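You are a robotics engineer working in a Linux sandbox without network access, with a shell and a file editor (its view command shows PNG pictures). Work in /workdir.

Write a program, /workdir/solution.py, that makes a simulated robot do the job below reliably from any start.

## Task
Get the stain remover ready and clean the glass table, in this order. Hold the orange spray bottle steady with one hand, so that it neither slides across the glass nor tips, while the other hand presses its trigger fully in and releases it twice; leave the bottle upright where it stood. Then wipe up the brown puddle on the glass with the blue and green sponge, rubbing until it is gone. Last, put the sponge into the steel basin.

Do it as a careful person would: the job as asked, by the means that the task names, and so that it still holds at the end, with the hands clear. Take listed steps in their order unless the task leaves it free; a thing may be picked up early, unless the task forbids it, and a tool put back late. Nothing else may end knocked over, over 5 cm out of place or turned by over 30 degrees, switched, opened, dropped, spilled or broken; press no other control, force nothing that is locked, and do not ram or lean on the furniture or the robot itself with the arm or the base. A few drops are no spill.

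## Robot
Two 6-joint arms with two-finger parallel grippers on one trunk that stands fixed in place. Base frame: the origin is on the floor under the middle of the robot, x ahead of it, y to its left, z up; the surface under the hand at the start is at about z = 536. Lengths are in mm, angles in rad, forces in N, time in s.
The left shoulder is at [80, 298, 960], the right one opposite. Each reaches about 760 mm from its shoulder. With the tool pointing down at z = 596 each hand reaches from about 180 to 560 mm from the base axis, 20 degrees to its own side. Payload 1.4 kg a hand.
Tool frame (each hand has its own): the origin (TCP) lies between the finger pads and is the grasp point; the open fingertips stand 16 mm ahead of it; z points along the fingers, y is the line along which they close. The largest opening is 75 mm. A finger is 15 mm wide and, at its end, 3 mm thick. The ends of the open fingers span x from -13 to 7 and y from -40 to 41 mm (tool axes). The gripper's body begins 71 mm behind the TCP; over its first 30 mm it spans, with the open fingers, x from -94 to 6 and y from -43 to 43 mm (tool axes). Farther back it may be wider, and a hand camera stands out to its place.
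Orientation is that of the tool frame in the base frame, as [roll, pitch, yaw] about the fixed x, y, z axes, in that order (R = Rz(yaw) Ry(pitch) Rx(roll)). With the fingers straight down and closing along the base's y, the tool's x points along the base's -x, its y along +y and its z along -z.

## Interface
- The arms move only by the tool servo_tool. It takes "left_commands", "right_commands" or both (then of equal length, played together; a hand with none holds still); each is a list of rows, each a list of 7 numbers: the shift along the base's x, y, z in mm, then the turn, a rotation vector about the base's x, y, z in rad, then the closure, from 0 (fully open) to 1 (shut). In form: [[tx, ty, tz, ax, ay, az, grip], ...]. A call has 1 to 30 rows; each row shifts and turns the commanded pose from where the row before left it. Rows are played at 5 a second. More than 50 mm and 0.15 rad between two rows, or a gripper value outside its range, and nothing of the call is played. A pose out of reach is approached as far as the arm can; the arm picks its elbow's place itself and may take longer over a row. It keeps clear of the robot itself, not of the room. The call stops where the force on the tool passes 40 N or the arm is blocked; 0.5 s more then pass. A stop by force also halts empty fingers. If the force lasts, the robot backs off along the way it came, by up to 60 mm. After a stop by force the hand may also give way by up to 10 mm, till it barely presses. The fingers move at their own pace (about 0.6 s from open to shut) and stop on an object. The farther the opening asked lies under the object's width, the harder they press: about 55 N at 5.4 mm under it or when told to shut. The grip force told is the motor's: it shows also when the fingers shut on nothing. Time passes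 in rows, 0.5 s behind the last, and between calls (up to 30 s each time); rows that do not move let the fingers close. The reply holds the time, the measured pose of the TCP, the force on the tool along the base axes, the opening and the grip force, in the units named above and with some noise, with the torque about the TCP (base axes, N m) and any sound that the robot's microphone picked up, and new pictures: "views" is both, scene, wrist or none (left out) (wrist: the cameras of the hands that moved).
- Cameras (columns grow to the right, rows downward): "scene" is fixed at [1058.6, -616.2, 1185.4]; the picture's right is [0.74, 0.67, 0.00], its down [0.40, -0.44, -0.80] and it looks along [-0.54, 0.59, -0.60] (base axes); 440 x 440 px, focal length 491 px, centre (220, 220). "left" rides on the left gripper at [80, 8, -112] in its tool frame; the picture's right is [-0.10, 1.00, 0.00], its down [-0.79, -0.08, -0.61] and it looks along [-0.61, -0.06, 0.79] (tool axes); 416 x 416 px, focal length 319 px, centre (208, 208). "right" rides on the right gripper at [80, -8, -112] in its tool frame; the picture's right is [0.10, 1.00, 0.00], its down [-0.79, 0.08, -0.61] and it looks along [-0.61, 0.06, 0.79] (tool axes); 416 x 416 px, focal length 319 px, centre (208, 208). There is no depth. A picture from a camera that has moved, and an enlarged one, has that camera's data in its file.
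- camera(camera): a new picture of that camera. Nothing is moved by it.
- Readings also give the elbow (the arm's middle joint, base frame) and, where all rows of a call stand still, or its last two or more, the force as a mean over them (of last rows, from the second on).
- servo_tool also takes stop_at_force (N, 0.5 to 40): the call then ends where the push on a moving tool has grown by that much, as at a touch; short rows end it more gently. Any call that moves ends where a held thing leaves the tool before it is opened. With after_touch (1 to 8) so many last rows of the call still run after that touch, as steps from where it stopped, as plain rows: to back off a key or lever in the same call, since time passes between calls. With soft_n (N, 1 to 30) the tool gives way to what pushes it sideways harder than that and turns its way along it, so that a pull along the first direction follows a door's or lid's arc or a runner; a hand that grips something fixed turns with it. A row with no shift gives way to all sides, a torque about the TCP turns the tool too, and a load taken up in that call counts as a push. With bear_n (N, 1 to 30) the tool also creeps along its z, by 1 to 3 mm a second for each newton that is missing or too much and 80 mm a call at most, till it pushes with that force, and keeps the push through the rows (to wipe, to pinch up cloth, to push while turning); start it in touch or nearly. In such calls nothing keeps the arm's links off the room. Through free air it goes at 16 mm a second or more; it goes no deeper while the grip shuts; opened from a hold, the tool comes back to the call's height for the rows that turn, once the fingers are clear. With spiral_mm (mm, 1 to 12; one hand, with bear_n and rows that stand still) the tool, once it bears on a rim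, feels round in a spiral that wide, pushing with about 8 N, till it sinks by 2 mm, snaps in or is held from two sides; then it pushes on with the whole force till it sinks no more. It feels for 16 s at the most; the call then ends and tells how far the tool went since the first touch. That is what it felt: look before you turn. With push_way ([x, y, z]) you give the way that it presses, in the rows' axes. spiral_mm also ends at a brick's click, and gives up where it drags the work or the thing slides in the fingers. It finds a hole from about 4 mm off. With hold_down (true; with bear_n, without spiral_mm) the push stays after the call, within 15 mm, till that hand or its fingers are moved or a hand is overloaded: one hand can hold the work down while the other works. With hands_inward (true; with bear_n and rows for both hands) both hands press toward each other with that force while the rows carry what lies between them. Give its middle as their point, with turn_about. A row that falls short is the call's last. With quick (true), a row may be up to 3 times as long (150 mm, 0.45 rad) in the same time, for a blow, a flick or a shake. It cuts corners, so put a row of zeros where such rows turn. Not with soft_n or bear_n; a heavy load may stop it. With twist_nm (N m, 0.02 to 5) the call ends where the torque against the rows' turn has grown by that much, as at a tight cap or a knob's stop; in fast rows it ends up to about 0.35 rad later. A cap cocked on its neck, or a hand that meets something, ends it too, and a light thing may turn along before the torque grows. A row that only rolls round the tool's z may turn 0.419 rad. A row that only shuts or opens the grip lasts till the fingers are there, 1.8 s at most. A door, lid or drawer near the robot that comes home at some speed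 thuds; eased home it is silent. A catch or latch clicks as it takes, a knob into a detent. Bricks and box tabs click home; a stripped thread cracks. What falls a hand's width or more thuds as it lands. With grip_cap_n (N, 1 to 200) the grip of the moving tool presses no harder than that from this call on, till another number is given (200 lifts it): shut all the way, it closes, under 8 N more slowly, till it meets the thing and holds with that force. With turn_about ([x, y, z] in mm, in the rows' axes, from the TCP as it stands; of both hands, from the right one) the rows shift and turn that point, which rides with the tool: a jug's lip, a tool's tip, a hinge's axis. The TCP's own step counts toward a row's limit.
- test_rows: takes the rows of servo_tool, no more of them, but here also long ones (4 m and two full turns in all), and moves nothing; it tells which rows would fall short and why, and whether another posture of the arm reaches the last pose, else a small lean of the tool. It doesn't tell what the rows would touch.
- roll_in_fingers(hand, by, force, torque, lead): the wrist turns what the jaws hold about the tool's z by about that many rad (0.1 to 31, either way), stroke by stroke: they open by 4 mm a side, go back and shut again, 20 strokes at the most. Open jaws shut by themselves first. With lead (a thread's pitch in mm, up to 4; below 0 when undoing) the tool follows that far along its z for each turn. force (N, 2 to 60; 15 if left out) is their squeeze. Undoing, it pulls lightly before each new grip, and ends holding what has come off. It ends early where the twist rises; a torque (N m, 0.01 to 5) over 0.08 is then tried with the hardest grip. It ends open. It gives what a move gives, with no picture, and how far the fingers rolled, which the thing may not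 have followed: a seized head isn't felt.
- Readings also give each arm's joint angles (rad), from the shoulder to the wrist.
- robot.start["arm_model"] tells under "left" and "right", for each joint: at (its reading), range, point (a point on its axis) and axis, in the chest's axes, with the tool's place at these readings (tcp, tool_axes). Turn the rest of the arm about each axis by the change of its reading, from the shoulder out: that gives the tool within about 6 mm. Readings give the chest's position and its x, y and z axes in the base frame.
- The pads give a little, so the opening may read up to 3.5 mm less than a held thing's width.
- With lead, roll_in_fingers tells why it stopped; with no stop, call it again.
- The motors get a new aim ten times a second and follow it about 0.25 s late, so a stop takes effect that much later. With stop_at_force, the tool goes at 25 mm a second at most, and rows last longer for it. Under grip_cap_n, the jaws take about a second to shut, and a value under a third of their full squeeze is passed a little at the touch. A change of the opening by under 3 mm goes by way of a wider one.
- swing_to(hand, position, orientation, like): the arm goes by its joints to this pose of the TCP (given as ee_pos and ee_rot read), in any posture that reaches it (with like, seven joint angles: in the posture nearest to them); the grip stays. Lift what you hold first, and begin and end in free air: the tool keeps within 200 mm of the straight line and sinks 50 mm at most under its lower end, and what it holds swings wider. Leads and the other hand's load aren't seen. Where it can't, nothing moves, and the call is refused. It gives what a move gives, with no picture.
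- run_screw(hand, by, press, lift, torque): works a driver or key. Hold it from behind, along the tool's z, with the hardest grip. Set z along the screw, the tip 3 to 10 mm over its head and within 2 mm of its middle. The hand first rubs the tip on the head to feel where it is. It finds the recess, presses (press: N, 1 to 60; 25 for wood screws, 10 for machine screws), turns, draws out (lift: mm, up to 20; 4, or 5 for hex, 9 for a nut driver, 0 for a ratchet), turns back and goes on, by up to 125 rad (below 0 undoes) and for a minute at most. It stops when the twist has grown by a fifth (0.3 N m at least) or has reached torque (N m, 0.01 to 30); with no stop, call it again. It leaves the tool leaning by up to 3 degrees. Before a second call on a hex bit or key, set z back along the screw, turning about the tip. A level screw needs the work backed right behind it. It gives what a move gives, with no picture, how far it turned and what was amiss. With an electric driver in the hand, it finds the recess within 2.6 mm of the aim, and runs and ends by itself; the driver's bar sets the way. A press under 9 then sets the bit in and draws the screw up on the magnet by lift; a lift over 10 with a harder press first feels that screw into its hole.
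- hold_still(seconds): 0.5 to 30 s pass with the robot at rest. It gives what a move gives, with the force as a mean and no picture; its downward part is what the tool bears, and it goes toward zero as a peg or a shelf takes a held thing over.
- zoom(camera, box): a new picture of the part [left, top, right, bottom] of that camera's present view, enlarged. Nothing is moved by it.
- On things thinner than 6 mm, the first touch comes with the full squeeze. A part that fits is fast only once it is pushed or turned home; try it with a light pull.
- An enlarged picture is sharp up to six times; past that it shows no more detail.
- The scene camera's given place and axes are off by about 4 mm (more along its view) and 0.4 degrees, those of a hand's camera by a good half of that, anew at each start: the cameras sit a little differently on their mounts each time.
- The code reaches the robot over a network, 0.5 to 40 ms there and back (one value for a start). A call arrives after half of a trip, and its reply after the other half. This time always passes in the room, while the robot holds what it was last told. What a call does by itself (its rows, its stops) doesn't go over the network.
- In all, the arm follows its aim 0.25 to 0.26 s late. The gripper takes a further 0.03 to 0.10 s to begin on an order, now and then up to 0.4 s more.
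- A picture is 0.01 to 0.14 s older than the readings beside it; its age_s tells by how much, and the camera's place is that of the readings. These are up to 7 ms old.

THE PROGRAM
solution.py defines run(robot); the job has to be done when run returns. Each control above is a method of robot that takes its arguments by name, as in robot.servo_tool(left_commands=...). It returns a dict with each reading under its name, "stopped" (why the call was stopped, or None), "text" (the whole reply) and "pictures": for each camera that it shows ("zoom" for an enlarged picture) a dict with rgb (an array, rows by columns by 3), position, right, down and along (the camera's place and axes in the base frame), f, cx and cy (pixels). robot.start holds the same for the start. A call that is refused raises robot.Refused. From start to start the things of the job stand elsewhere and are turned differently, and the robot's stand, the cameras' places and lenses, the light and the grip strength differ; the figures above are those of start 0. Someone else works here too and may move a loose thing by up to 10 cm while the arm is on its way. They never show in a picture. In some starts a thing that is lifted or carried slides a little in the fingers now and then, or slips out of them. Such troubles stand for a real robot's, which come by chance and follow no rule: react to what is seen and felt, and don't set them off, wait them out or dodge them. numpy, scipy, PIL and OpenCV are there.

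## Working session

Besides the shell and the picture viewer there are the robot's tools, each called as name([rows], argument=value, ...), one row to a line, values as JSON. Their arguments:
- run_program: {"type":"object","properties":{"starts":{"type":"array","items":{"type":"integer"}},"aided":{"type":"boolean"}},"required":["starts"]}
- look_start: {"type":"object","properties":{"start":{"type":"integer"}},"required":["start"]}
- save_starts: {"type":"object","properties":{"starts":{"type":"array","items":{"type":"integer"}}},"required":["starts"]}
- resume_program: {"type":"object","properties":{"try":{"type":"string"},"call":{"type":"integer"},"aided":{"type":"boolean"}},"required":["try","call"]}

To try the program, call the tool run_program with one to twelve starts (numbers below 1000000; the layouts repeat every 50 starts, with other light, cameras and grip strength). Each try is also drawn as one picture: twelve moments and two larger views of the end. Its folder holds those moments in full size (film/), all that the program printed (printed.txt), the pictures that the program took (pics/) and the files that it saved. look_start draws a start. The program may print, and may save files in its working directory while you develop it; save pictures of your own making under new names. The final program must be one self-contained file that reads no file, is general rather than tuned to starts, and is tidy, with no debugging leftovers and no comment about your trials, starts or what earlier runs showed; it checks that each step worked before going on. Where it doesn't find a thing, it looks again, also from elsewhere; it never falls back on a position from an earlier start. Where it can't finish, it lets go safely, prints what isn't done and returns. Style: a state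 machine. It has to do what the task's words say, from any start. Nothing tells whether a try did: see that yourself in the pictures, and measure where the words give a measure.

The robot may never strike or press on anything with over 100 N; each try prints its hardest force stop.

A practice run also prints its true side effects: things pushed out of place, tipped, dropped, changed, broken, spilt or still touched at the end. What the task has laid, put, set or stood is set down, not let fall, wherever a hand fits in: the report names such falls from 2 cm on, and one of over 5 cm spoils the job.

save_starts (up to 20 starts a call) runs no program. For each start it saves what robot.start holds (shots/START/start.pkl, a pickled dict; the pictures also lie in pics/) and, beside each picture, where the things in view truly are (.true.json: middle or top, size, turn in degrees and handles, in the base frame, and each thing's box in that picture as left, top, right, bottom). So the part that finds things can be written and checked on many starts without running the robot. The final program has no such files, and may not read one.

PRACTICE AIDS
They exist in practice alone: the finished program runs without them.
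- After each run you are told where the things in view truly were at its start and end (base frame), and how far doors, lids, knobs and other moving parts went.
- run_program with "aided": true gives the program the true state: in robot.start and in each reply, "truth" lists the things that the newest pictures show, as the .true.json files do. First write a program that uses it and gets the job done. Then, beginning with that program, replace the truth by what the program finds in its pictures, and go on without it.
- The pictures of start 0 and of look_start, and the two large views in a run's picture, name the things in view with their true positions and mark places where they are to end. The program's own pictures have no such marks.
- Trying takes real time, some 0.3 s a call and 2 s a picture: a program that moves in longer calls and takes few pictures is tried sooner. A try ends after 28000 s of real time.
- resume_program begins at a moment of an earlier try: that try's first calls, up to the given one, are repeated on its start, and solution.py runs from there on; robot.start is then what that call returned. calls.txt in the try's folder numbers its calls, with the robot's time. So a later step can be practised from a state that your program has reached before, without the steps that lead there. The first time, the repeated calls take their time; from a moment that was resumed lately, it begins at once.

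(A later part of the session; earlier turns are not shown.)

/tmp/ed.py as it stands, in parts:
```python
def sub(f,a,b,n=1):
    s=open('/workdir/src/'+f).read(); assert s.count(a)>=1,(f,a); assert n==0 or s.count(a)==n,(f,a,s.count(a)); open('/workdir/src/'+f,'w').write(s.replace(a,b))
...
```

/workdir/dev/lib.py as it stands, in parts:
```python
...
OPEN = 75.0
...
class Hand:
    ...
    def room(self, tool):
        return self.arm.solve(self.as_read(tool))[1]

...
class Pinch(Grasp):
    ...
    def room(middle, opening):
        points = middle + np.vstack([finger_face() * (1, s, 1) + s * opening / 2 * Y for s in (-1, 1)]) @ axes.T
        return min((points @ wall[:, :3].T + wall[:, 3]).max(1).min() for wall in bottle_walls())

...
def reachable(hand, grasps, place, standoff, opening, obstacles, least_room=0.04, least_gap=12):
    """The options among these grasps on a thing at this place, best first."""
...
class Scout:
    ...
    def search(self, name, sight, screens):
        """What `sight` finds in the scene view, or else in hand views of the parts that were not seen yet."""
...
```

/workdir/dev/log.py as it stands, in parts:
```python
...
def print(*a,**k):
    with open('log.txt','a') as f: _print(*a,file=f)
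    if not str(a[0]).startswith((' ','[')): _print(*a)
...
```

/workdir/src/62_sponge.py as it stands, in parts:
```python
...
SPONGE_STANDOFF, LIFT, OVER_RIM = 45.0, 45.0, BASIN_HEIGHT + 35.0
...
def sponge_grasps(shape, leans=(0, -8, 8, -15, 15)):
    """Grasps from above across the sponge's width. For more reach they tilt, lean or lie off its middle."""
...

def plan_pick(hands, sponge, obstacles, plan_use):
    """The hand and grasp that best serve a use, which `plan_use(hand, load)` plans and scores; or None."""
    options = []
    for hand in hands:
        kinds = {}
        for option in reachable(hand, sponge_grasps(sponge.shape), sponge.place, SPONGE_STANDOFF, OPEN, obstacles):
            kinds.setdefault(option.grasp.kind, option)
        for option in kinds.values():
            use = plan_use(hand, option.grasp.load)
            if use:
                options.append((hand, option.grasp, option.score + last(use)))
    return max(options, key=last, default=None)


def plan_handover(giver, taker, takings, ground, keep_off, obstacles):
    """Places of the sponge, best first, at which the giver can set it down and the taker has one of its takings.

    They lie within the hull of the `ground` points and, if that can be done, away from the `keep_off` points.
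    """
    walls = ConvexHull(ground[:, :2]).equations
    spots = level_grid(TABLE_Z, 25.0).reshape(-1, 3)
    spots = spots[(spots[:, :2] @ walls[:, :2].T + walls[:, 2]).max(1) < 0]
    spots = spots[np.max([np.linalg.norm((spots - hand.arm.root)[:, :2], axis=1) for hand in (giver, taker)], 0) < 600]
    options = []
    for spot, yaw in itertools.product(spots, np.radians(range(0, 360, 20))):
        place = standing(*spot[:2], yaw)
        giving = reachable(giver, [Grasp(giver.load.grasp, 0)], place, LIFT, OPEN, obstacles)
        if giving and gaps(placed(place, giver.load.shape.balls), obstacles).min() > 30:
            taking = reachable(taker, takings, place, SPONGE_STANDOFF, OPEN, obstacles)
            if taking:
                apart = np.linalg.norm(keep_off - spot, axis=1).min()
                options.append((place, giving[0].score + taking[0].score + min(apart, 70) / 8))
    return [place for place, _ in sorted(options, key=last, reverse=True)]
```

View /workdir/runs/061_start126/film.png

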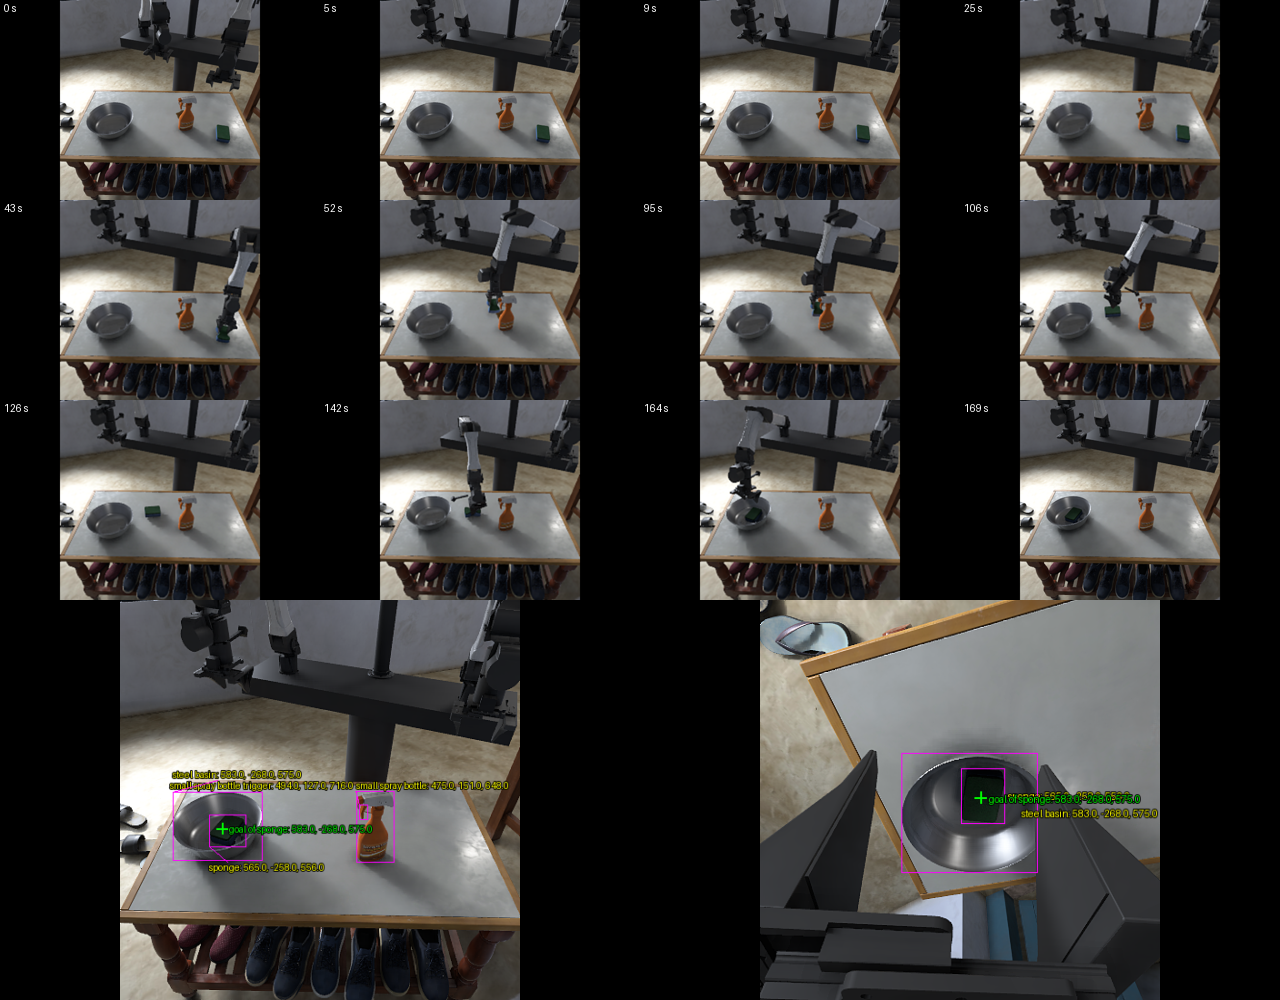

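```bash
cd /workdir; ls -la a.png dev/a.png; cat dev/tsee.py
```

```text
-rw-r--r-- 1 agent agent  445397 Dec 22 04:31 a.png
-rw-r--r-- 1 agent agent 1872106 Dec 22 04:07 dev/a.png
from common import *
import sys
def seeview(path):
    d=pickle.load(open(path,'rb'));P=d['place']
    v=View(dict(rgb=d['colour'],position=P[:3,3],right=P[:3,0],down=P[:3,1],along=P[:3,2],f=d['focal'],cx=d['centre'][0],cy=d['centre'][1]));v.seen=d['seen'].astype(np.float32)
    return d,v
if __name__=='__main__':
    ims=[]
    for a in sys.argv[1:]:
        r,n=a.split(':');d,v=seeview(f'/workdir/runs/{r}/see_{int(n):03d}.pkl')
        im=draw(d['colour'],v,BOTTLE if d['tint']=='orange' else SPONGES[0],[d['fit']]);ims.append(im)
    mont(ims,3)
```

View /workdir/a.png

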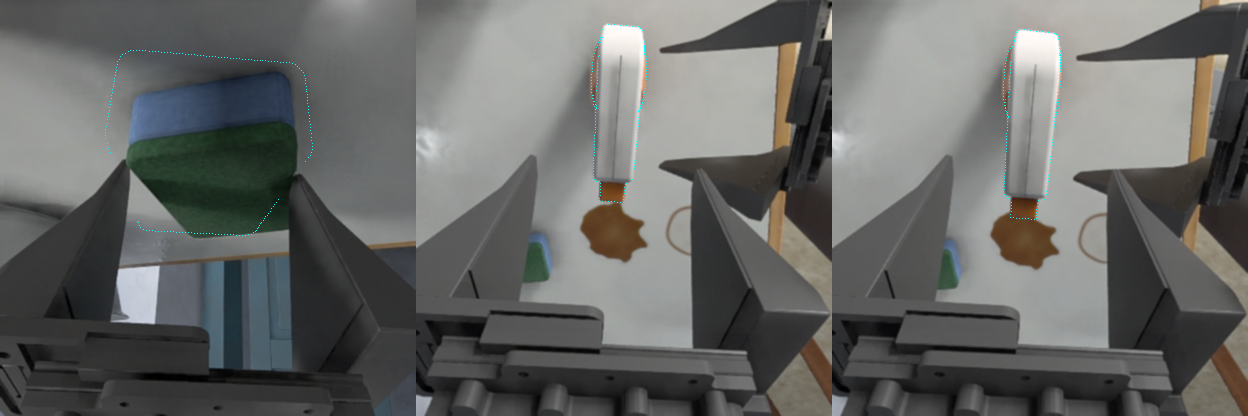

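```bash
cd /workdir; awk '$1>=132 && $1<=146' runs/058_start171/moves.txt | cut -c1-300; sed -n 76,110p runs/058_start171/log.txt | cut -c1-220;  sed -n 20,50p runs/058_start174/log.txt | cut -c1-220
```

```text
133 right 4 sum [ 48.1 -16.9 -59.2] [-2.9 -8.4  1.1] from [436.6  -4.5 658. ] pos [485.3, -16.7, 604.1] rot [-3.095, 0.37, 3.06] q [0.623, 1.426, 0.0, 1.031, 0.428, 1.843, 0.679] F [-6.4, -3.8, 3.7] 74.7 0.1 
135 right 4 sum [  9.9  -4.1 -23.8] [-0.6  0.3  0.1] from [484.7 -21.  598.7] pos [498.8, -19.3, 580.8] rot [-3.091, 0.379, 3.063] q [0.606, 1.543, 0.0, 0.88, 0.452, 1.847, 0.658] F [4.5, 4.3, -2.6] 74.7 0.0 
136 right 1 sum [ 3.9  6.6 11.5] [ 0.7 -1.   0. ] from [495.2 -24.6 574.8] pos [497.1, -19.3, 580.6] rot [-3.084, 0.375, 3.066] q [0.609, 1.545, 0.0, 0.876, 0.461, 1.85, 0.658] F [-4.7, -4.2, 1.7] 74.7 0.0 
138 right 5 sum [ 11.1  -6.4 -43.5] [-0.2  0.9 -0. ] from [499.3 -17.5 586.5] pos [502.2, -28.5, 534.7] rot [-3.056, 0.349, 3.081] q [0.59, 1.805, 0.0, 0.51, 0.599, 1.85, 0.634] F [3.2, 2.6, -3.4] 74.7 0.1 
139 right 1 sum [10.7  8.2 16.4] [ 1.  -1.9  0.1] from [506.9 -26.4 538.6] pos [526.7, -11.0, 562.5] rot [-3.117, 0.423, 3.06] q [0.592, 1.737, 0.0, 0.543, 0.538, 1.848, 0.634] F [7.1, 5.6, -5.8] 74.7 0.0 
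140 right 1 sum [-14.4 -10.2 -18.6] [-1.3  2.5 -0. ] from [521.6 -15.5 559.2] pos [523.5, -14.0, 557.0] rot [-3.117, 0.417, 3.059] q [0.59, 1.731, 0.0, 0.578, 0.513, 1.845, 0.632] F [2.2, 2.0, 0.4] 74.7 0.2 
141 right 1 sum [0.5 1.2 1. ] [-0.2 -0.   0.1] from [509.9 -24.1 542.6] pos [521.8, -14.1, 553.9] rot [-3.112, 0.41, 3.061] q [0.592, 1.756, 0.0, 0.536, 0.539, 1.845, 0.634] F [5.0, 3.4, -1.8] 74.5 0.7 
142 right 1 sum [-6.3 -3.2 -4.1] [-0.7  1.  -0. ] from [512.7 -21.2 544.8] pos [520.7, -12.9, 553.1] rot [-3.114, 0.408, 3.06] q [0.593, 1.758, 0.0, 0.536, 0.539, 1.843, 0.639] F [-3.0, -2.2, 5.2] 74.5 0.3 
143 right 1 sum [3.4 0.6 6.2] [ 0.3 -0.2 -0.3] from [508.6 -23.  541.5] pos [519.6, -13.7, 551.7] rot [-3.114, 0.401, 3.049] q [0.592, 1.768, 0.0, 0.518, 0.555, 1.843, 0.649] F [-1.5, -0.5, 3.0] 74.9 0.8 
144 right 1 sum [ 2.2 -0.3  4.8] [-0.3 -0.3  0.4] from [514.9 -20.1 550.1] pos [519.6, -15.8, 558.4] rot [-3.105, 0.398, 3.054] q [0.59, 1.738, 0.0, 0.555, 0.557, 1.845, 0.644] F [-4.5, -2.1, 3.9] 74.6 0.5 
     [148] rim [ 666. -216.] 0.79
[153] t=203 survey
     [155] fit orange 224 scene [ 391.9 -122.6] 0.90
     [156] rim [ 666. -216.] 0.82
     [157] rim [ 666. -216.] 0.79
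     [159] fit blue-green 32 scene [461.1 -34.6] 0.97
     [159] fit blue-green 62 scene [468.5 -31.7] 0.50
[159] t=203 pick
     [163] fit blue-green 32 scene [461.1 -34.6] 0.97
     [164] see right blue-green [0.97, 0.97] c0.94 d[ 0.8 -0.5  2.1] r[-0.5 -0.1 -0.5] rel[-49.2  11.9 115.1] sh[-12.2  10.1   1.6] tw[ 2.2 -8.5 -0.3]
     home right [-5.5  0.5 27.8] z [0.34, -0.13, -0.93]  room0.27 gap284
     [167] see right blue-green [0.98, 0.98] c0.95 d[ 0.6 -2.2 -3.7] r[-0.2  0.  -0.1] rel[-32.1   8.1  75. ] sh[-12.9   9.3  -0.5] tw[ 2.8 -8.4  0.1]
     [173] see right blue-green [0.98] c0.95 d[ 0.5  1.  -1.4] r[ 0.  -0.1  0.1] rel[-16.7   4.   62.2] sh[-12.9   9.3  -0.5] tw[ 2.8 -8.4  0.1]
     [177] see right blue-green [0.97] c0.95 d[-0.4  0.7 -2. ] r[ 0.1  0.  -0. ] rel[-6.6 -0.6 29.1] sh[-12.9   9.3  -0.5] tw[ 2.8 -8.4  0.1]
     miss [ 0.7 -1.2 -1.5] [-0.2  0.1 -0.4]
    right 37.8 6.5 shift[-12.9   9.3   6.6] twist[ 2.8 -8.4  0.1]
[180] t=232 stow
     [184] fit orange 224 scene [ 392.  -122.5] 0.90
     [184] rim [ 668. -216.] 0.80
     [185] rim [ 666. -216.] 0.79
     set down at [ 658.1 -217.1  575.9] tip 30 gap 16
[192] t=253 verify
     [194] fit orange 224 scene [ 391.9 -122.6] 0.90
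     [194] rim [ 668. -214.] 0.88
     [195] rim [ 668. -214.] 0.80
The job is done.
     [29] rim [ 658. -270.] 0.77
[37] t=68 survey
     [39] fit orange 224 scene [ 450.5 -127.5] 0.87
     [40] rim [ 658. -270.] 0.81
     [41] rim [ 658. -270.] 0.78
     [43] fit blue-green 32 scene [538.3 149.3] 0.98
     [43] fit blue-green 62 scene [552.7 152.3] 0.49
[43] t=68 aim
     [47] fit orange 224 scene [ 450.5 -127.4] 0.86
     [48] see right orange [0.83, 0.83] c0.71 d[ 3.7 -0.1 -2.2] r[-2.7 -0.  -0.7] rel[ 51.8  78.3 121.4] sh[-4.1  7.8 -0.2] tw[ 1.8 -5.5 -1. ]
     [52] fit orange 224 scene [ 450.5 -127.4] 0.86
     [53] see left orange [0.79, 0.8] c0.84 d[13.6 -9.2  3.4] r[-2.3 -2.3  1.6] rel[117.9  -0.1 288.3] sh[ 9.  11.7 -1.3] tw[ 1.4 -0.7  2.2]
[53] t=81 take_hold
     home left [ 30.5   0.  216.8] z [-0.5, -0.0, -0.87]  room0.53 gap52
     [56] see left orange [0.91, 0.9] c0.93 d[7.8 2.4 9.8] r[-0.3 -2.  -2.7] rel[ 56.2   6.5 255.2] sh[ 4.1 16.1  0.9] tw[3.8 1.6 0.6]
     [58] see left orange [0.96] c0.93 d[-0.6  0.6 -1.1] r[ 0.1 -0.  -0.3] rel[ 49.8  -0.3 251.8] sh[ 4.1 16.1  0.9] tw[3.8 1.6 0.6]
     [62] see left orange [0.95] c0.93 d[-2.3 -0.   0.8] r[-0.2  0.1  0.1] rel[ 30.1  -2.9 216.8] sh[ 4.1 16.1  0.9] tw[3.8 1.6 0.6]
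     [64] see left orange [0.96] c0.94 d[-0.1 -1.3  1.8] r[ 0.1 -0.1 -0.1] rel[ 32.   -0.5 214.3] sh[ 4.1 16.1  0.9] tw[3.8 1.6 0.6]
     miss [2.6 0.5 1.5] [-0.1  0.2 -0. ]
    holder left 23.9 47.1
[66] t=96 reach_trigger
     [67] see right orange [0.81, 0.81] c0.67 d[-0.  -0.1  0.3] r[-0.  -0.1  0.2] rel[ 52.7  78.2 121. ] sh[-8.4  8.2  3.8] tw[ 4.5 -5.4 -0.4]
     [71] see right orange [0.92, 0.93] c0.86 d[ 5.8  7.3 -4.2] r[-0.4 -0.6  0.8] rel[ 32.6  50.2 152.2] sh[-8.2  8.6  3.7] tw[ 4.5 -5.2 -0.6]
     home right [  9.3  -1.5 141.8] z [-0.57, -0.82, -0.07] (-1,  4, 35,-10) m 5.5 room0.09 gap19
     [75] see right orange [0.92, 0.92] c0.85 d[0.5 0.4 0.1] r[-0.1 -0.2 -0.5] rel[ 40.1  42.8 146.6] sh[-13.7   2.    8.7] tw[ 4.9 -4.6 -1.4]
     [77] see right orange [0.92] c0.84 d[ 1.5 -0.9 -0.3] r[ 0.1 -0.1  0.2] rel[ 32.8  32.8 144.7] sh[-13.7   2.    8.7] tw[ 4.9 -4.6 -1.4]
     [79] see right orange [0.91] c0.86 d[ 0.2  0.3 -1.2] r[ 0.1  0.1 -0.3] rel[ 21.3  16.9 144.3] sh[-13.7   2.    8.7] tw[ 4.9 -4.6 -1.4]
     [84] see right orange [0.84] c0.84 d[-0.1  0.5 -0.4] r[0.4 0.1 0. ] rel[  8.9  -1.3 141.5] sh[-13.7   2.    8.7] tw[ 4.9 -4.6 -1.4]
     miss [ 0.4 -0.4  0.1] [-0.6  0.  -0.2]
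[84] t=108 pump
     trigger 44.3 40.0 56.2 45.6 None None
```

```bash
cd /workdir; cat > dev/pstat.py <<'E'
import sys,re,glob,numpy as np
def nums(s): return np.array([float(x) for x in re.findall(r'-?\d+\.?\d*',s)])
out=[]
for pat in sys.argv[1:]:
  for d in sorted(glob.glob(f'/workdir/runs/{pat}*')):
    try: L=open(d+'/moves.txt').read().splitlines(); G=open(d+'/log.txt').read()
    except: continue
    M=[]
    for l in L:
        m=re.match(r'(\d+) (\w+) (\d+) sum \[(.*?)\] \[(.*?)\] from \[(.*?)\] pos \[(.*?)\] rot \[(.*?)\] q \[(.*?)\] F \[(.*?)\] (\S+) (\S+) ?(.*)',l)
        if m: M.append(dict(n=int(m[1]),h=m[2],rows=int(m[3]),sum=nums(m[4]),fr=nums(m[6]),pos=nums(m[7]),q=nums(m[9]),F=nums(m[10]),stop=m[13]))
    parts=re.split(r'^(?=\[\d+\] t=)',G,flags=re.M)[1:]
    for k,p in enumerate(parts):
        n,name=re.match(r'\[(\d+)\] t=\d+ (\w+)',p).groups(); n=int(n)
        if name not in('pick','stow','take_hold','reach_trigger'): continue
        end=int(re.match(r'\[(\d+)',parts[k+1])[1]) if k+1<len(parts) else 9999
        W=[m for m in M if n<m['n']<=end and not m['stop']]
        if not W: continue
        r=re.search(r'room(-?[\d.]+)',p)
        low=[m for m in W if m['q'][3]<0.8]
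        if low:
            err=[np.linalg.norm(m['pos']-m['fr']-m['sum']) for m in low]
            out.append((min(m['q'][3] for m in low),f"{d[-12:]} {name:13s} room {r[1] if r else '-':5s} n{len(low):2d} q3min {min(m['q'][3] for m in low):.2f} q2 {low[-1]['q'][1]:.2f} maxerr {max(err):.0f}"))
for o in sorted(out): print(o[1])
E
python3 dev/pstat.py 055 056 057 058 061
```

```text
058_start171 pick          room 0.06  n 9 q3min 0.51 q2 1.73 maxerr 26
056_start122 take_hold     room 0.02  n14 q3min 0.51 q2 1.39 maxerr 12
058_start177 reach_trigger room 0.10  n 9 q3min 0.68 q2 1.52 maxerr 12
057_start129 reach_trigger room 0.08  n 9 q3min 0.69 q2 1.76 maxerr 10
055_start111 reach_trigger room 0.16  n 5 q3min 0.72 q2 1.67 maxerr 11
057_start169 stow          room -     n 3 q3min 0.74 q2 1.72 maxerr 9
058_start174 pick          room 0.13  n 3 q3min 0.76 q2 1.62 maxerr 7
057_start167 pick          room 0.22  n 6 q3min 0.76 q2 1.62 maxerr 10
057_start165 reach_trigger room 0.30  n 2 q3min 0.79 q2 1.67 maxerr 4
057_start128 reach_trigger room 0.17  n 1 q3min 0.80 q2 1.69 maxerr 10
```

```bash
cd /workdir; PYTHONPATH=/tmp python3 - <<'E'
from ed import sub
sub('62_sponge.py','''def plan_pick(hands, sponge, obstacles, plan_use):''','''def pickings(hand, grasps, place, obstacles):
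    """The options among these grasps on the sponge, best first. A nearly straight arm sways, so that scores less."""
    options = reachable(hand, grasps, place, SPONGE_STANDOFF, OPEN, obstacles)
    for option in options:
        option.score -= 80 * max(0.18 - hand.room(place @ option.grasp.tool), 0)
    return sorted(options, key=lambda option: -option.score)


def plan_pick(hands, sponge, obstacles, plan_use):''')
sub('62_sponge.py','reachable(hand, sponge_grasps(sponge.shape), sponge.place, SPONGE_STANDOFF, OPEN, obstacles)','pickings(hand, sponge_grasps(sponge.shape), sponge.place, obstacles)')
sub('62_sponge.py','taking = reachable(taker, takings, place, SPONGE_STANDOFF, OPEN, obstacles)','taking = pickings(taker, takings, place, obstacles)')
E
awk 'length>120' src/*; ./build.sh src/[0-9]* dev/log.py
```

```text
(no output)
```

run_program(starts=[171,221,224,217,276,210])

```text
start 171: the program ran to its end; ended at 214 s after 163 calls; force stops 0; side effects: none; picture: runs/062_start171/film.png
truly, at the start (base frame, mm): small spray bottle middle [410.0, -121.0, 648.0], turned 152.0 degrees; small spray bottle trigger middle [437.0, -135.0, 716.0], turned to -0.0 degrees (shut 0.0, open 20.0); sponge middle [626.0, 228.0, 552.0]; steel basin middle [676.0, -208.0, 575.0], turned 2.0 degrees
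truly, at the end (base frame, mm): small spray bottle middle [410.0, -119.0, 648.0], turned 152.0 degrees; small spray bottle trigger middle [437.0, -133.0, 716.0], turned to -0.0 degrees (shut 0.0, open 20.0); sponge middle [652.0, -227.0, 557.0]; steel basin middle [676.0, -208.0, 575.0], turned 2.0 degrees
truly, parts that move: small spray bottle trigger turns from 0 (shut) to 20 (open) degrees: -0 at the start, -0 to 20 on the way, -0 at the end
The job is done.

start 221: the program ran to its end; ended at 278 s after 245 calls; force stops 0; side effects: none; picture: runs/062_start221/film.png
truly, at the start (base frame, mm): small spray bottle middle [410.0, -121.0, 648.0], turned 152.0 degrees; small spray bottle trigger middle [437.0, -135.0, 716.0], turned to -0.0 degrees (shut 0.0, open 20.0); sponge middle [626.0, 228.0, 552.0]; steel basin middle [676.0, -208.0, 575.0], turned 2.0 degrees
truly, at the end (base frame, mm): small spray bottle middle [409.0, -117.0, 648.0], turned 151.0 degrees; small spray bottle trigger middle [436.0, -132.0, 716.0], turned to -0.0 degrees (shut 0.0, open 20.0); sponge middle [639.0, -229.0, 557.0]; steel basin middle [667.0, -214.0, 575.0], turned -1.0 degrees
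truly, parts that move: small spray bottle trigger turns from 0 (shut) to 20 (open) degrees: -0 at the start, -0 to 20 on the way, -0 at the end
Setback while working the trigger: the trigger did not go fully in
Setback while putting the sponge into the basin: the right arm stopped in row 12 (right hand): the arm was blocked; the commanded pose is now the measured one
The job is done.

start 224: the program ran to its end; ended at 224 s after 161 calls; force stops 0; side effects: none; picture: runs/062_start224/film.png
truly, at the start (base frame, mm): small spray bottle middle [449.0, -118.0, 648.0], turned -81.0 degrees; small spray bottle trigger middle [444.0, -88.0, 716.0], turned to -0.0 degrees (shut 0.0, open 20.0); sponge middle [540.0, 151.0, 552.0]; steel basin middle [659.0, -270.0, 575.0], turned -125.0 degrees
truly, at the end (base frame, mm): small spray bottle middle [447.0, -122.0, 648.0], turned -82.0 degrees; small spray bottle trigger middle [443.0, -91.0, 716.0], turned to -0.0 degrees (shut 0.0, open 20.0); sponge middle [663.0, -280.0, 556.0]; steel basin middle [659.0, -270.0, 575.0], turned -125.0 degrees
truly, parts that move: small spray bottle trigger turns from 0 (shut) to 20 (open) degrees: -0 at the start, -0 to 20 on the way, -0 at the end
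The job is done.

start 217: the program ran to its end; ended at 217 s after 154 calls; force stops 0; side effects: none; picture: runs/062_start217/film.png
truly, at the start (base frame, mm): small spray bottle middle [541.0, 5.0, 648.0], turned -124.0 degrees; small spray bottle trigger middle [559.0, 30.0, 716.0], turned to -0.0 degrees (shut 0.0, open 20.0); sponge middle [508.0, 403.0, 552.0]; steel basin middle [632.0, -209.0, 575.0], turned -54.0 degrees
truly, at the end (base frame, mm): small spray bottle middle [550.0, 2.0, 648.0], turned -125.0 degrees; small spray bottle trigger middle [568.0, 27.0, 716.0], turned to -0.0 degrees (shut 0.0, open 20.0); sponge middle [622.0, -204.0, 556.0]; steel basin middle [632.0, -209.0, 575.0], turned -54.0 degrees
truly, parts that move: small spray bottle trigger turns from 0 (shut) to 20 (open) degrees: -0 at the start, -0 to 20 on the way, -0 at the end
The job is done.

start 276: the program ran to its end; ended at 223 s after 155 calls; force stops 0; side effects: none; picture: runs/062_start276/film.png
truly, at the start (base frame, mm): small spray bottle middle [475.0, 150.0, 648.0], turned 129.0 degrees; small spray bottle trigger middle [494.0, 127.0, 716.0], turned to -0.0 degrees (shut 0.0, open 20.0); sponge middle [443.0, 357.0, 552.0]; steel basin middle [629.0, -226.0, 575.0], turned 16.0 degrees
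truly, at the end (base frame, mm): small spray bottle middle [474.0, 150.0, 648.0], turned 128.0 degrees; small spray bottle trigger middle [493.0, 126.0, 716.0], turned to -0.0 degrees (shut 0.0, open 20.0); sponge middle [626.0, -230.0, 556.0]; steel basin middle [629.0, -226.0, 575.0], turned 16.0 degrees
truly, parts that move: small spray bottle trigger turns from 0 (shut) to 20 (open) degrees: -0 at the start, -0 to 20 on the way, -0 at the end
The job is done.

start 210: the program ran to its end; ended at 211 s after 149 calls; force stops 0; side effects: none; picture: runs/062_start210/film.png
truly, at the start (base frame, mm): small spray bottle middle [459.0, 33.0, 648.0], turned -138.0 degrees; small spray bottle trigger middle [482.0, 53.0, 716.0], turned to -0.0 degrees (shut 0.0, open 20.0); sponge middle [560.0, 197.0, 552.0]; steel basin middle [619.0, -243.0, 575.0], turned 119.0 degrees
truly, at the end (base frame, mm): small spray bottle middle [460.0, 29.0, 648.0], turned -137.0 degrees; small spray bottle trigger middle [483.0, 50.0, 716.0], turned to -0.0 degrees (shut 0.0, open 20.0); sponge middle [599.0, -237.0, 556.0]; steel basin middle [619.0, -243.0, 575.0], turned 119.0 degrees
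truly, parts that move: small spray bottle trigger turns from 0 (shut) to 20 (open) degrees: -0 at the start, -0 to 20 on the way, -0 at the end
The job is done.
```

```bash
cd /workdir; grep -v "fit \|rim " runs/062_start221/log.txt | cut -c1-230; echo; grep -v "fit \|rim " runs/062_start217/log.txt | head -42 | cut -c1-230
```

```text
[0] t=0 survey
[10] t=4 aim
     [15] see left orange [0.84, 0.84] c0.80 d[3.1 5.3 4.5] r[0.8 3.5 0.1] rel[-23.   98.3 231.2] sh[0. 0. 0.] tw[0. 0. 0.]
     [20] see right orange [0.7, 0.71] c0.77 d[-15.5 -13.5  -6.5] r[-2.7  5.1 -0.2] rel[-70.1  11.3 340.8] sh[0. 0. 0.] tw[0. 0. 0.]
[20] t=28 take_hold
     home right [  5.    0.  214.6] z [0.0, 0.0, -1.0]  room0.70 gap22
     [23] see right orange [0.86, 0.86] c0.86 d[0.8 3.3 5.1] r[ 1.7  1.6 -0.1] rel[ -1.1  -1.  264.1] sh[-1.7  4.3  4.4] tw[ 2.7 -5.1  0.2]
     [25] see right orange [0.86] c0.85 d[-0.2  2.1  0.8] r[0.4 0.2 0. ] rel[  4.1  -1.3 253.3] sh[-1.7  4.3  4.4] tw[ 2.7 -5.1  0.2]
     [28] see right orange [0.86] c0.84 d[ 0.8 -0.8  0.9] r[0.3 0.7 0.1] rel[  2.3   0.4 213.1] sh[-1.7  4.3  4.4] tw[ 2.7 -5.1  0.2]
     [33] see right orange [0.86] c0.84 d[ 0.6 -0.6  0.1] r[ 0.  -0.   0.1] rel[  4.   -0.2 213.9] sh[-1.7  4.3  4.4] tw[ 2.7 -5.1  0.2]
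     miss [ 1.  -0.2  0.8] [-0.1  0.  -0.2]
    holder right 24.0 52.1
[35] t=42 reach_trigger
     [36] see left orange [0.82, 0.82] c0.77 d[ 0.4 -1.7  0.2] r[ 0.2 -0.1 -0. ] rel[-23.5  99.  230.5] sh[-8.  -4.2 -4.1] tw[-0.8 -3.5 -0.1]
     [40] see left orange [0.78, 0.78] c0.79 d[-0.8 -2.2 -0.3] r[-4.3  0.1  0.5] rel[  8.8  54.6 189.1] sh[-8.2 -2.3 -4.7] tw[-1.  -3.4 -0. ]
     home left [ 13.7   3.3 169.3] z [0.11, -0.91, -0.41] (+1, 24, -7, 20) m 6.2 room0.27 gap32
     [44] see left orange [0.73, 0.74] c0.74 d[ 1.3 -0.3 -0.4] r[-0.3 -0.4  0.5] rel[  8.3  53.3 190.4] sh[-7.1 -3.2 -0.9] tw[ 3.3 -3.5 -0.7]
     [48] see left orange [0.74] c0.73 d[1.5 1.  0.7] r[ 0.5 -0.1 -0.1] rel[  9.9  38.1 185.2] sh[-7.1 -3.2 -0.9] tw[ 3.3 -3.5 -0.7]
     [52] see left orange [0.73] c0.69 d[-1.4 -0.2  1. ] r[ 0.6  0.1 -0.3] rel[ 12.7  25.1 178.9] sh[-7.1 -3.2 -0.9] tw[ 3.3 -3.5 -0.7]
     [56] see left orange [0.71] c0.67 d[-0.7 -0.6  1.4] r[ 0.9  0.1 -0. ] rel[ 14.5   4.7 169.4] sh[-7.1 -3.2 -0.9] tw[ 3.3 -3.5 -0.7]
     miss [-0.7 -0.7 -1.3] [-1.  -0.3  0.1]
[56] t=54 pump
     trigger 57.1 36.2 66.1 55.4 None None
     trigger 75.2 0.0 66.1 55.4 None None
Setback while working the trigger: the trigger did not go fully in
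[74] t=79 survey
[80] t=79 aim
     [85] see right orange [0.21, 0.87] c0.79 d[25.3  8.8 21.1] r[ 4.2 -1.4 -1.1] rel[  26.  -122.8  208.5] sh[-6.5  3.  -2.1] tw[ 0.3 -7.6  0.3]
     [90] see left orange [0.77, 0.78] c0.85 d[ 4.1 16.3  3.7] r[ 3.4 -1.  -0.9] rel[-71.9  -7.3 305.8] sh[-7.1 -3.2 -0.9] tw[ 3.3 -3.5 -0.7]
[90] t=94 take_hold
     home left [ -7.7   0.  212.9] z [0.34, 0.0, -0.94]  room0.32 gap63
     [93] see left orange [0.83, 0.84] c0.89 d[ 2.1 -1.9 -1. ] r[-0.7 -0.5 -0.7] rel[-28.4   0.1 268. ] sh[ -8.9 -11.3  -4.8] tw[-0.1 -2.5  0.3]
     [96] see left orange [0.89] c0.89 d[-0.3 -1.5 -0.1] r[-0.2 -0.1  0.2] rel[-20.9   1.6 250.4] sh[ -8.9 -11.3  -4.8] tw[-0.1 -2.5  0.3]
     [103] see left orange [0.92] c0.92 d[-0.4 -1.  -0.2] r[-0.  -0.3  0.2] rel[ -6.9   1.5 213.8] sh[ -8.9 -11.3  -4.8] tw[-0.1 -2.5  0.3]
     [108] see left orange [0.91] c0.92 d[-1.5 -1.2 -1.2] r[-0.2 -0.3  0.2] rel[ -6.2   2.  213.6] sh[ -8.9 -11.3  -4.8] tw[-0.1 -2.5  0.3]
     [111] see left orange [0.92] c0.92 d[-0.2 -0.2  0.5] r[-0.   0.1 -0.1] rel[ -7.6   0.9 211.7] sh[ -8.9 -11.3  -4.8] tw[-0.1 -2.5  0.3]
     miss [0.3 0.9 1.2] [ 0.2 -0.   0.2]
    holder left 24.0 51.4
[113] t=113 reach_trigger
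     [114] see right orange [0.86, 0.86] c0.78 d[ 0.1  0.9 -0.1] r[-0.4  0.2 -0.1] rel[  26.8 -124.9  207.3] sh[-28.   -2.6 -13.4] tw[-3.8 -6.2  1.7]
     [118] see right orange [0.89, 0.89] c0.80 d[ -8.3  -0.8 -12.8] r[-1.1  0.4  1.2] rel[ 36.9 -41.2 198. ] sh[-28.2  -4.  -14.2] tw[-3.4 -6.4  1.7]
     home right [ 13.9   4.5 166.2] z [-0.33, 0.85, -0.41] (+1, 24, 21, 10) m 7.5 room0.28 gap21
     [122] see right orange [0.88, 0.88] c0.80 d[-0.2 -0.3  0.5] r[-0.   0.1  0. ] rel[ 33.  -41.8 189. ] sh[-21.2  -4.4  -2.3] tw[-2.3 -6.7  0.5]
     [124] see right orange [0.88] c0.81 d[-0.7 -0.6 -1.7] r[-0.3  0.1  0.1] rel[ 26.5 -28.6 183.1] sh[-21.2  -4.4  -2.3] tw[-2.3 -6.7  0.5]
     [127] see right orange [0.87] c0.80 d[ 0.3 -1.6 -1.8] r[-0.2 -0.1 -0.2] rel[ 19.9 -14.  177.2] sh[-21.2  -4.4  -2.3] tw[-2.3 -6.7  0.5]
     [132] see right orange [0.81] c0.77 d[-2.5  0.4 -3.2] r[-0.4  0.2  0.4] rel[ 16.6   4.2 170.1] sh[-21.2  -4.4  -2.3] tw[-2.3 -6.7  0.5]
     [136] see right orange [0.83] c0.77 d[ 1.1 -0.5  0.2] r[ 0.1 -0.1 -0.1] rel[ 13.6   4.8 166.1] sh[-21.2  -4.4  -2.3] tw[-2.3 -6.7  0.5]
     miss [ 0.1 -0.1  0.3] [ 0.1 -0.  -0. ]
[136] t=128 pump
     trigger 53.3 41.1 62.4 52.6 None None
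     trigger 74.7 0.2 62.4 52.6 None None
     [140] see right orange [0.82] c0.76 d[-0.4  0.3  0.3] r[ 0.4 -0.2 -0.9] rel[ 15.9   4.4 166.8] sh[-21.2  -4.4  -2.3] tw[-2.3 -6.7  0.5]
     [143] see right orange [0.8] c0.76 d[-0.5  0.9 -0.7] r[-0.1 -0.  -0.1] rel[ 15.4   4.  166.6] sh[-21.2  -4.4  -2.3] tw[-2.3 -6.7  0.5]
[143] t=135 pump
     trigger 53.1 41.2 62.4 52.6 None None
     trigger 74.7 0.0 62.4 52.6 None None
[146] t=142 release
     [153] see left orange [0.76, 0.76] c0.87 d[-1.5  7.5  1.9] r[ 0.9  1.  -0.1] rel[-21.1  -3.5 262.8] sh[-7.3 -6.7 -2.6] tw[ 1.1 -1.3  0.4]
[157] t=158 find_puddle
    stains 6808 [405.3  77.5 536. ]
[159] t=158 pick
     [164] see left blue-green [0.9, 0.9] c0.87 d[-5.   1.2 -4.4] r[-0.3  0.6  0.8] rel[-100.1   20.3  102.6] sh[-7.3 -6.7 -2.6] tw[ 1.1 -1.3  0.4]
     home left [-6.3  0.3 31.5] z [0.64, -0.2, -0.74]  room0.29 gap432
     [167] see left blue-green [0.87, 0.87] c0.85 d[ 0.8  1.3 -1.6] r[-0.1  0.2  0.6] rel[-45.4  10.9  72.8] sh[-4.1 -7.4  0.7] tw[ 1.3 -1.9 -0.4]
     [169] see left blue-green [0.86] c0.86 d[ 0.4 -0.6 -0.4] r[-0.2  0.2  0.2] rel[-28.    8.8  58.2] sh[-4.1 -7.4  0.7] tw[ 1.3 -1.9 -0.4]
     [171] see left blue-green [0.89] c0.86 d[-0.6 -0.6 -0.7] r[-0.2  0.2  0.2] rel[-5.4  0.3 32.4] sh[-4.1 -7.4  0.7] tw[ 1.3 -1.9 -0.4]
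     miss [-1.2 -0.2 -0.1] [ 0.8 -0.5 -0. ]
   ! call 173 stopped in row 2 (left hand): the held thing left the tool; the commanded pose is now the measured one
   ! call 174 stopped in row 2 (left hand): the held thing left the tool; the commanded pose is now the measured one
   ! call 175 stopped in row 3 (left hand): the held thing left the tool; the commanded pose is now the measured one
    left 37.6 4.5 shift[-4.1 -7.4  3.3] twist[ 1.7 -2.4 -0.4]
[177] t=181 wipe
     wipe plan 1702 covered 1.0 rows 88
    left 37.3 5.0 shift[-4.1 -7.4  3.3] twist[ 1.7 -2.4 -0.4]
[188] t=210 hand_over
     set down at [475. -10. 552.] tip 0 gap 109
[199] t=231 inspect
    stains 0 
[200] t=231 pick
     [205] see right blue-green [0.45, 0.97] c0.94 d[-13.9 -24.2  -7. ] r[-4.5  2.   0.3] rel[-76.2  17.5 115.3] sh[-21.2  -4.4  -2.3] tw[-2.3 -6.7  0.5]
     home right [-6.   0.  22.4] z [0.5, 0.0, -0.87]  room0.26 gap267
     [208] see right blue-green [0.97, 0.97] c0.95 d[-1.1  1.2 -4.5] r[-0.3 -0.3  0.3] rel[-32.7   0.4  74.6] sh[-10.6  12.4   4.1] tw[ 2.1 -8.8 -0.2]
     [213] see right blue-green [0.98] c0.96 d[-0.6  0.9 -1.2] r[-0. -0. -0.] rel[-21.9   0.2  53.5] sh[-10.6  12.4   4.1] tw[ 2.1 -8.8 -0.2]
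     [215] see right blue-green [0.97] c0.95 d[-0.3  0.9 -1.6] r[-0.1  0.3  0. ] rel[-5.6 -1.1 23.4] sh[-10.6  12.4   4.1] tw[ 2.1 -8.8 -0.2]
     miss [-0.8 -1.1 -0.7] [ 0.  -0.3 -0.2]
    right 38.2 7.4 shift[-10.6  12.4  11.5] twist[ 2.6 -8.7 -0.2]
[218] t=254 stow
     set down at [ 654.  -218.2  566.4] tip 15 gap 13
   ! call 228 stopped in row 12 (right hand): the arm was blocked; the commanded pose is now the measured one
Setback while putting the sponge into the basin: the right arm stopped in row 12 (right hand): the arm was blocked; the commanded pose is now the measured one
[233] t=274 survey
[239] t=274 pick
    right 75.5 0.1 shift[-10.6  12.4  11.5] twist[ 2.6 -8.7 -0.2]
[240] t=274 verify
The job is done.

[0] t=0 survey
[10] t=4 aim
     [15] see left orange [0.8, 0.8] c0.77 d[-9.4  0.5 19.8] r[-3.9 -1.   1.1] rel[ 55.2 106.9 114.6] sh[0. 0. 0.] tw[0. 0. 0.]
     [20] see right orange [0.83, 0.82] c0.85 d[-3.2  5.2  4.7] r[1.2 0.5 0.6] rel[-131.5   -7.1  207.2] sh[0. 0. 0.] tw[0. 0. 0.]
[20] t=27 take_hold
     home right [-10.3   0.  210.8] z [0.87, 0.0, -0.5]  room0.94 gap73
     [23] see right orange [0.91, 0.94] c0.94 d[-1.6 -2.5  1.5] r[-0.2  0.1  0.4] rel[-56.7   1.3 235. ] sh[ 1.6 -3.3 -2.8] tw[-1.2 -0.5 -0.6]
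     [25] see right orange [0.92] c0.93 d[-1.   0.4 -0.5] r[ 0.  -0.1  0.2] rel[-44.   -1.2 231.7] sh[ 1.6 -3.3 -2.8] tw[-1.2 -0.5 -0.6]
     [28] see right orange [0.93] c0.92 d[1.1 1.5 0.2] r[ 0.2 -0.  -0.1] rel[-11.4  -0.2 211.6] sh[ 1.6 -3.3 -2.8] tw[-1.2 -0.5 -0.6]
     miss [-0.2 -0.2 -1.4] [-0.4 -0.2  0.2]
    holder right 23.7 45.5
[30] t=39 reach_trigger
     [31] see left orange [0.79, 0.79] c0.77 d[ 0.6 -0.2 -0.1] r[0.1 0.2 0.2] rel[ 54.6 108.  113.5] sh[ 10.8   3.4 -11.6] tw[ 3.9  1.  -1.1]
     [35] see left orange [0.87, 0.86] c0.90 d[-3.6 -4.1  4.6] r[-5.7 -4.   1.7] rel[ 37.9  50.9 157.5] sh[ 10.7   3.7 -12. ] tw[ 3.8  0.9 -1.4]
     home left [ 14.7   5.8 146.6] z [-0.45, -0.85, -0.28] (-1, 16, 28,-10) m 3.2 room0.11 gap14
     [39] see left orange [0.84, 0.84] c0.88 d[ 0.8  2.9 -0.5] r[-1.3 -0.5 -0.1] rel[ 36.9  49.  165.7] sh[16.4  8.1 -9. ] tw[ 9.5  4.9 -3.2]
     [41] see left orange [0.86] c0.90 d[-1.4 -3.5  2.3] r[ 0.6  0.9 -1. ] rel[ 35.7  41.5 155.3] sh[16.4  8.1 -9. ] tw[ 9.5  4.9 -3.2]
     [44] see left orange [0.88] c0.91 d[0.7 1.9 3.6] r[ 0.8  0.4 -0.7] rel[ 22.7  25.  147.6] sh[16.4  8.1 -9. ] tw[ 9.5  4.9 -3.2]
     [50] see left orange [0.86] c0.89 d[-0.3  0.6  4.5] r[0.4 0.1 0.2] rel[ 13.6   5.7 141.4] sh[16.4  8.1 -9. ] tw[ 9.5  4.9 -3.2]
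     [53] see left orange [0.81] c0.88 d[ 0.8 -0.5  0.2] r[-0.3  0.   0.1] rel[ 15.    6.5 146. ] sh[16.4  8.1 -9. ] tw[ 9.5  4.9 -3.2]
     miss [ 0.8  0.1 -0.5] [0.5 0.1 0.1]
[53] t=53 pump
     trigger 40.6 44.4 58.8 46.7 None None
     trigger 74.4 0.0 58.8 46.7 None None
     [57] see left orange [0.86] c0.89 d[ 1.7 -2.7 -2.4] r[ 0.3 -0.7  0. ] rel[ 19.2  10.5 144.7] sh[16.4  8.1 -9. ] tw[ 9.5  4.9 -3.2]
     [60] see left orange [0.84] c0.89 d[1.3 2.5 1.3] r[-0.   0.2  0. ] rel[ 12.6   5.2 145.4] sh[16.4  8.1 -9. ] tw[ 9.5  4.9 -3.2]
     [64] see left orange [0.84] c0.89 d[0.5 0.5 0.6] r[ 0.1 -0.   0. ] rel[ 13.8   5.9 145.3] sh[16.4  8.1 -9. ] tw[ 9.5  4.9 -3.2]
[64] t=63 pump
     trigger 34.7 36.1 58.8 46.7 None None
     trigger 74.6 0.0 58.8 46.7 None None
[67] t=70 release
     [74] see right orange [0.95, 0.95] c0.94 d[ 9.8 -7.8  0.7] r[-0.7  0.2 -0.7] rel[-61.    5.4 237.4] sh[ 3.1 -2.5 -4.1] tw[-1.3 -0.4 -1. ]
[79] t=90 find_puddle
    stains 6800 [412.5 154.3 536. ]
[81] t=90 pick
     [86] see left blue-green [0.31, 0.96] c0.93 d[ 6.9 36.2 -3.7] r[10.1  1.9  0.1] rel[-30.7 -12.5 119.4] sh[16.4  8.1 -9. ] tw[ 9.5  4.9 -3.2]
     home left [-4.  0. 21.] z [0.0, 0.0, -1.0]  room0.21 gap562
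     [89] see left blue-green [0.97, 0.98] c0.95 d[ 4.1 -3.3  1.1] r[ 0.2  0.8 -0. ] rel[-10.1   3.5  73.6] sh[  6.1 -10.   -1.4] tw[-0.6  2.7 -3.5]
     [91] see left blue-green [0.98] c0.95 d[-0.  -1.  -0.6] r[ 0.3  0.1 -0.1] rel[-3.8  1.5 56.8] sh[  6.1 -10.   -1.4] tw[-0.6  2.7 -3.5]
     [94] see left blue-green [0.97] c0.95 d[ 1.1 -0.4 -0.6] r[ 0.2 -0.1  0.2] rel[-4.3  1.3 22.1] sh[  6.1 -10.   -1.4] tw[-0.6  2.7 -3.5]
     miss [ 0.3  1.3 -1.1] [-0.4 -0.  -0.3]
    left 38.3 10.2 shift[  6.1 -10.   -1.4] twist[-1.2  1.8 -3.5]
```

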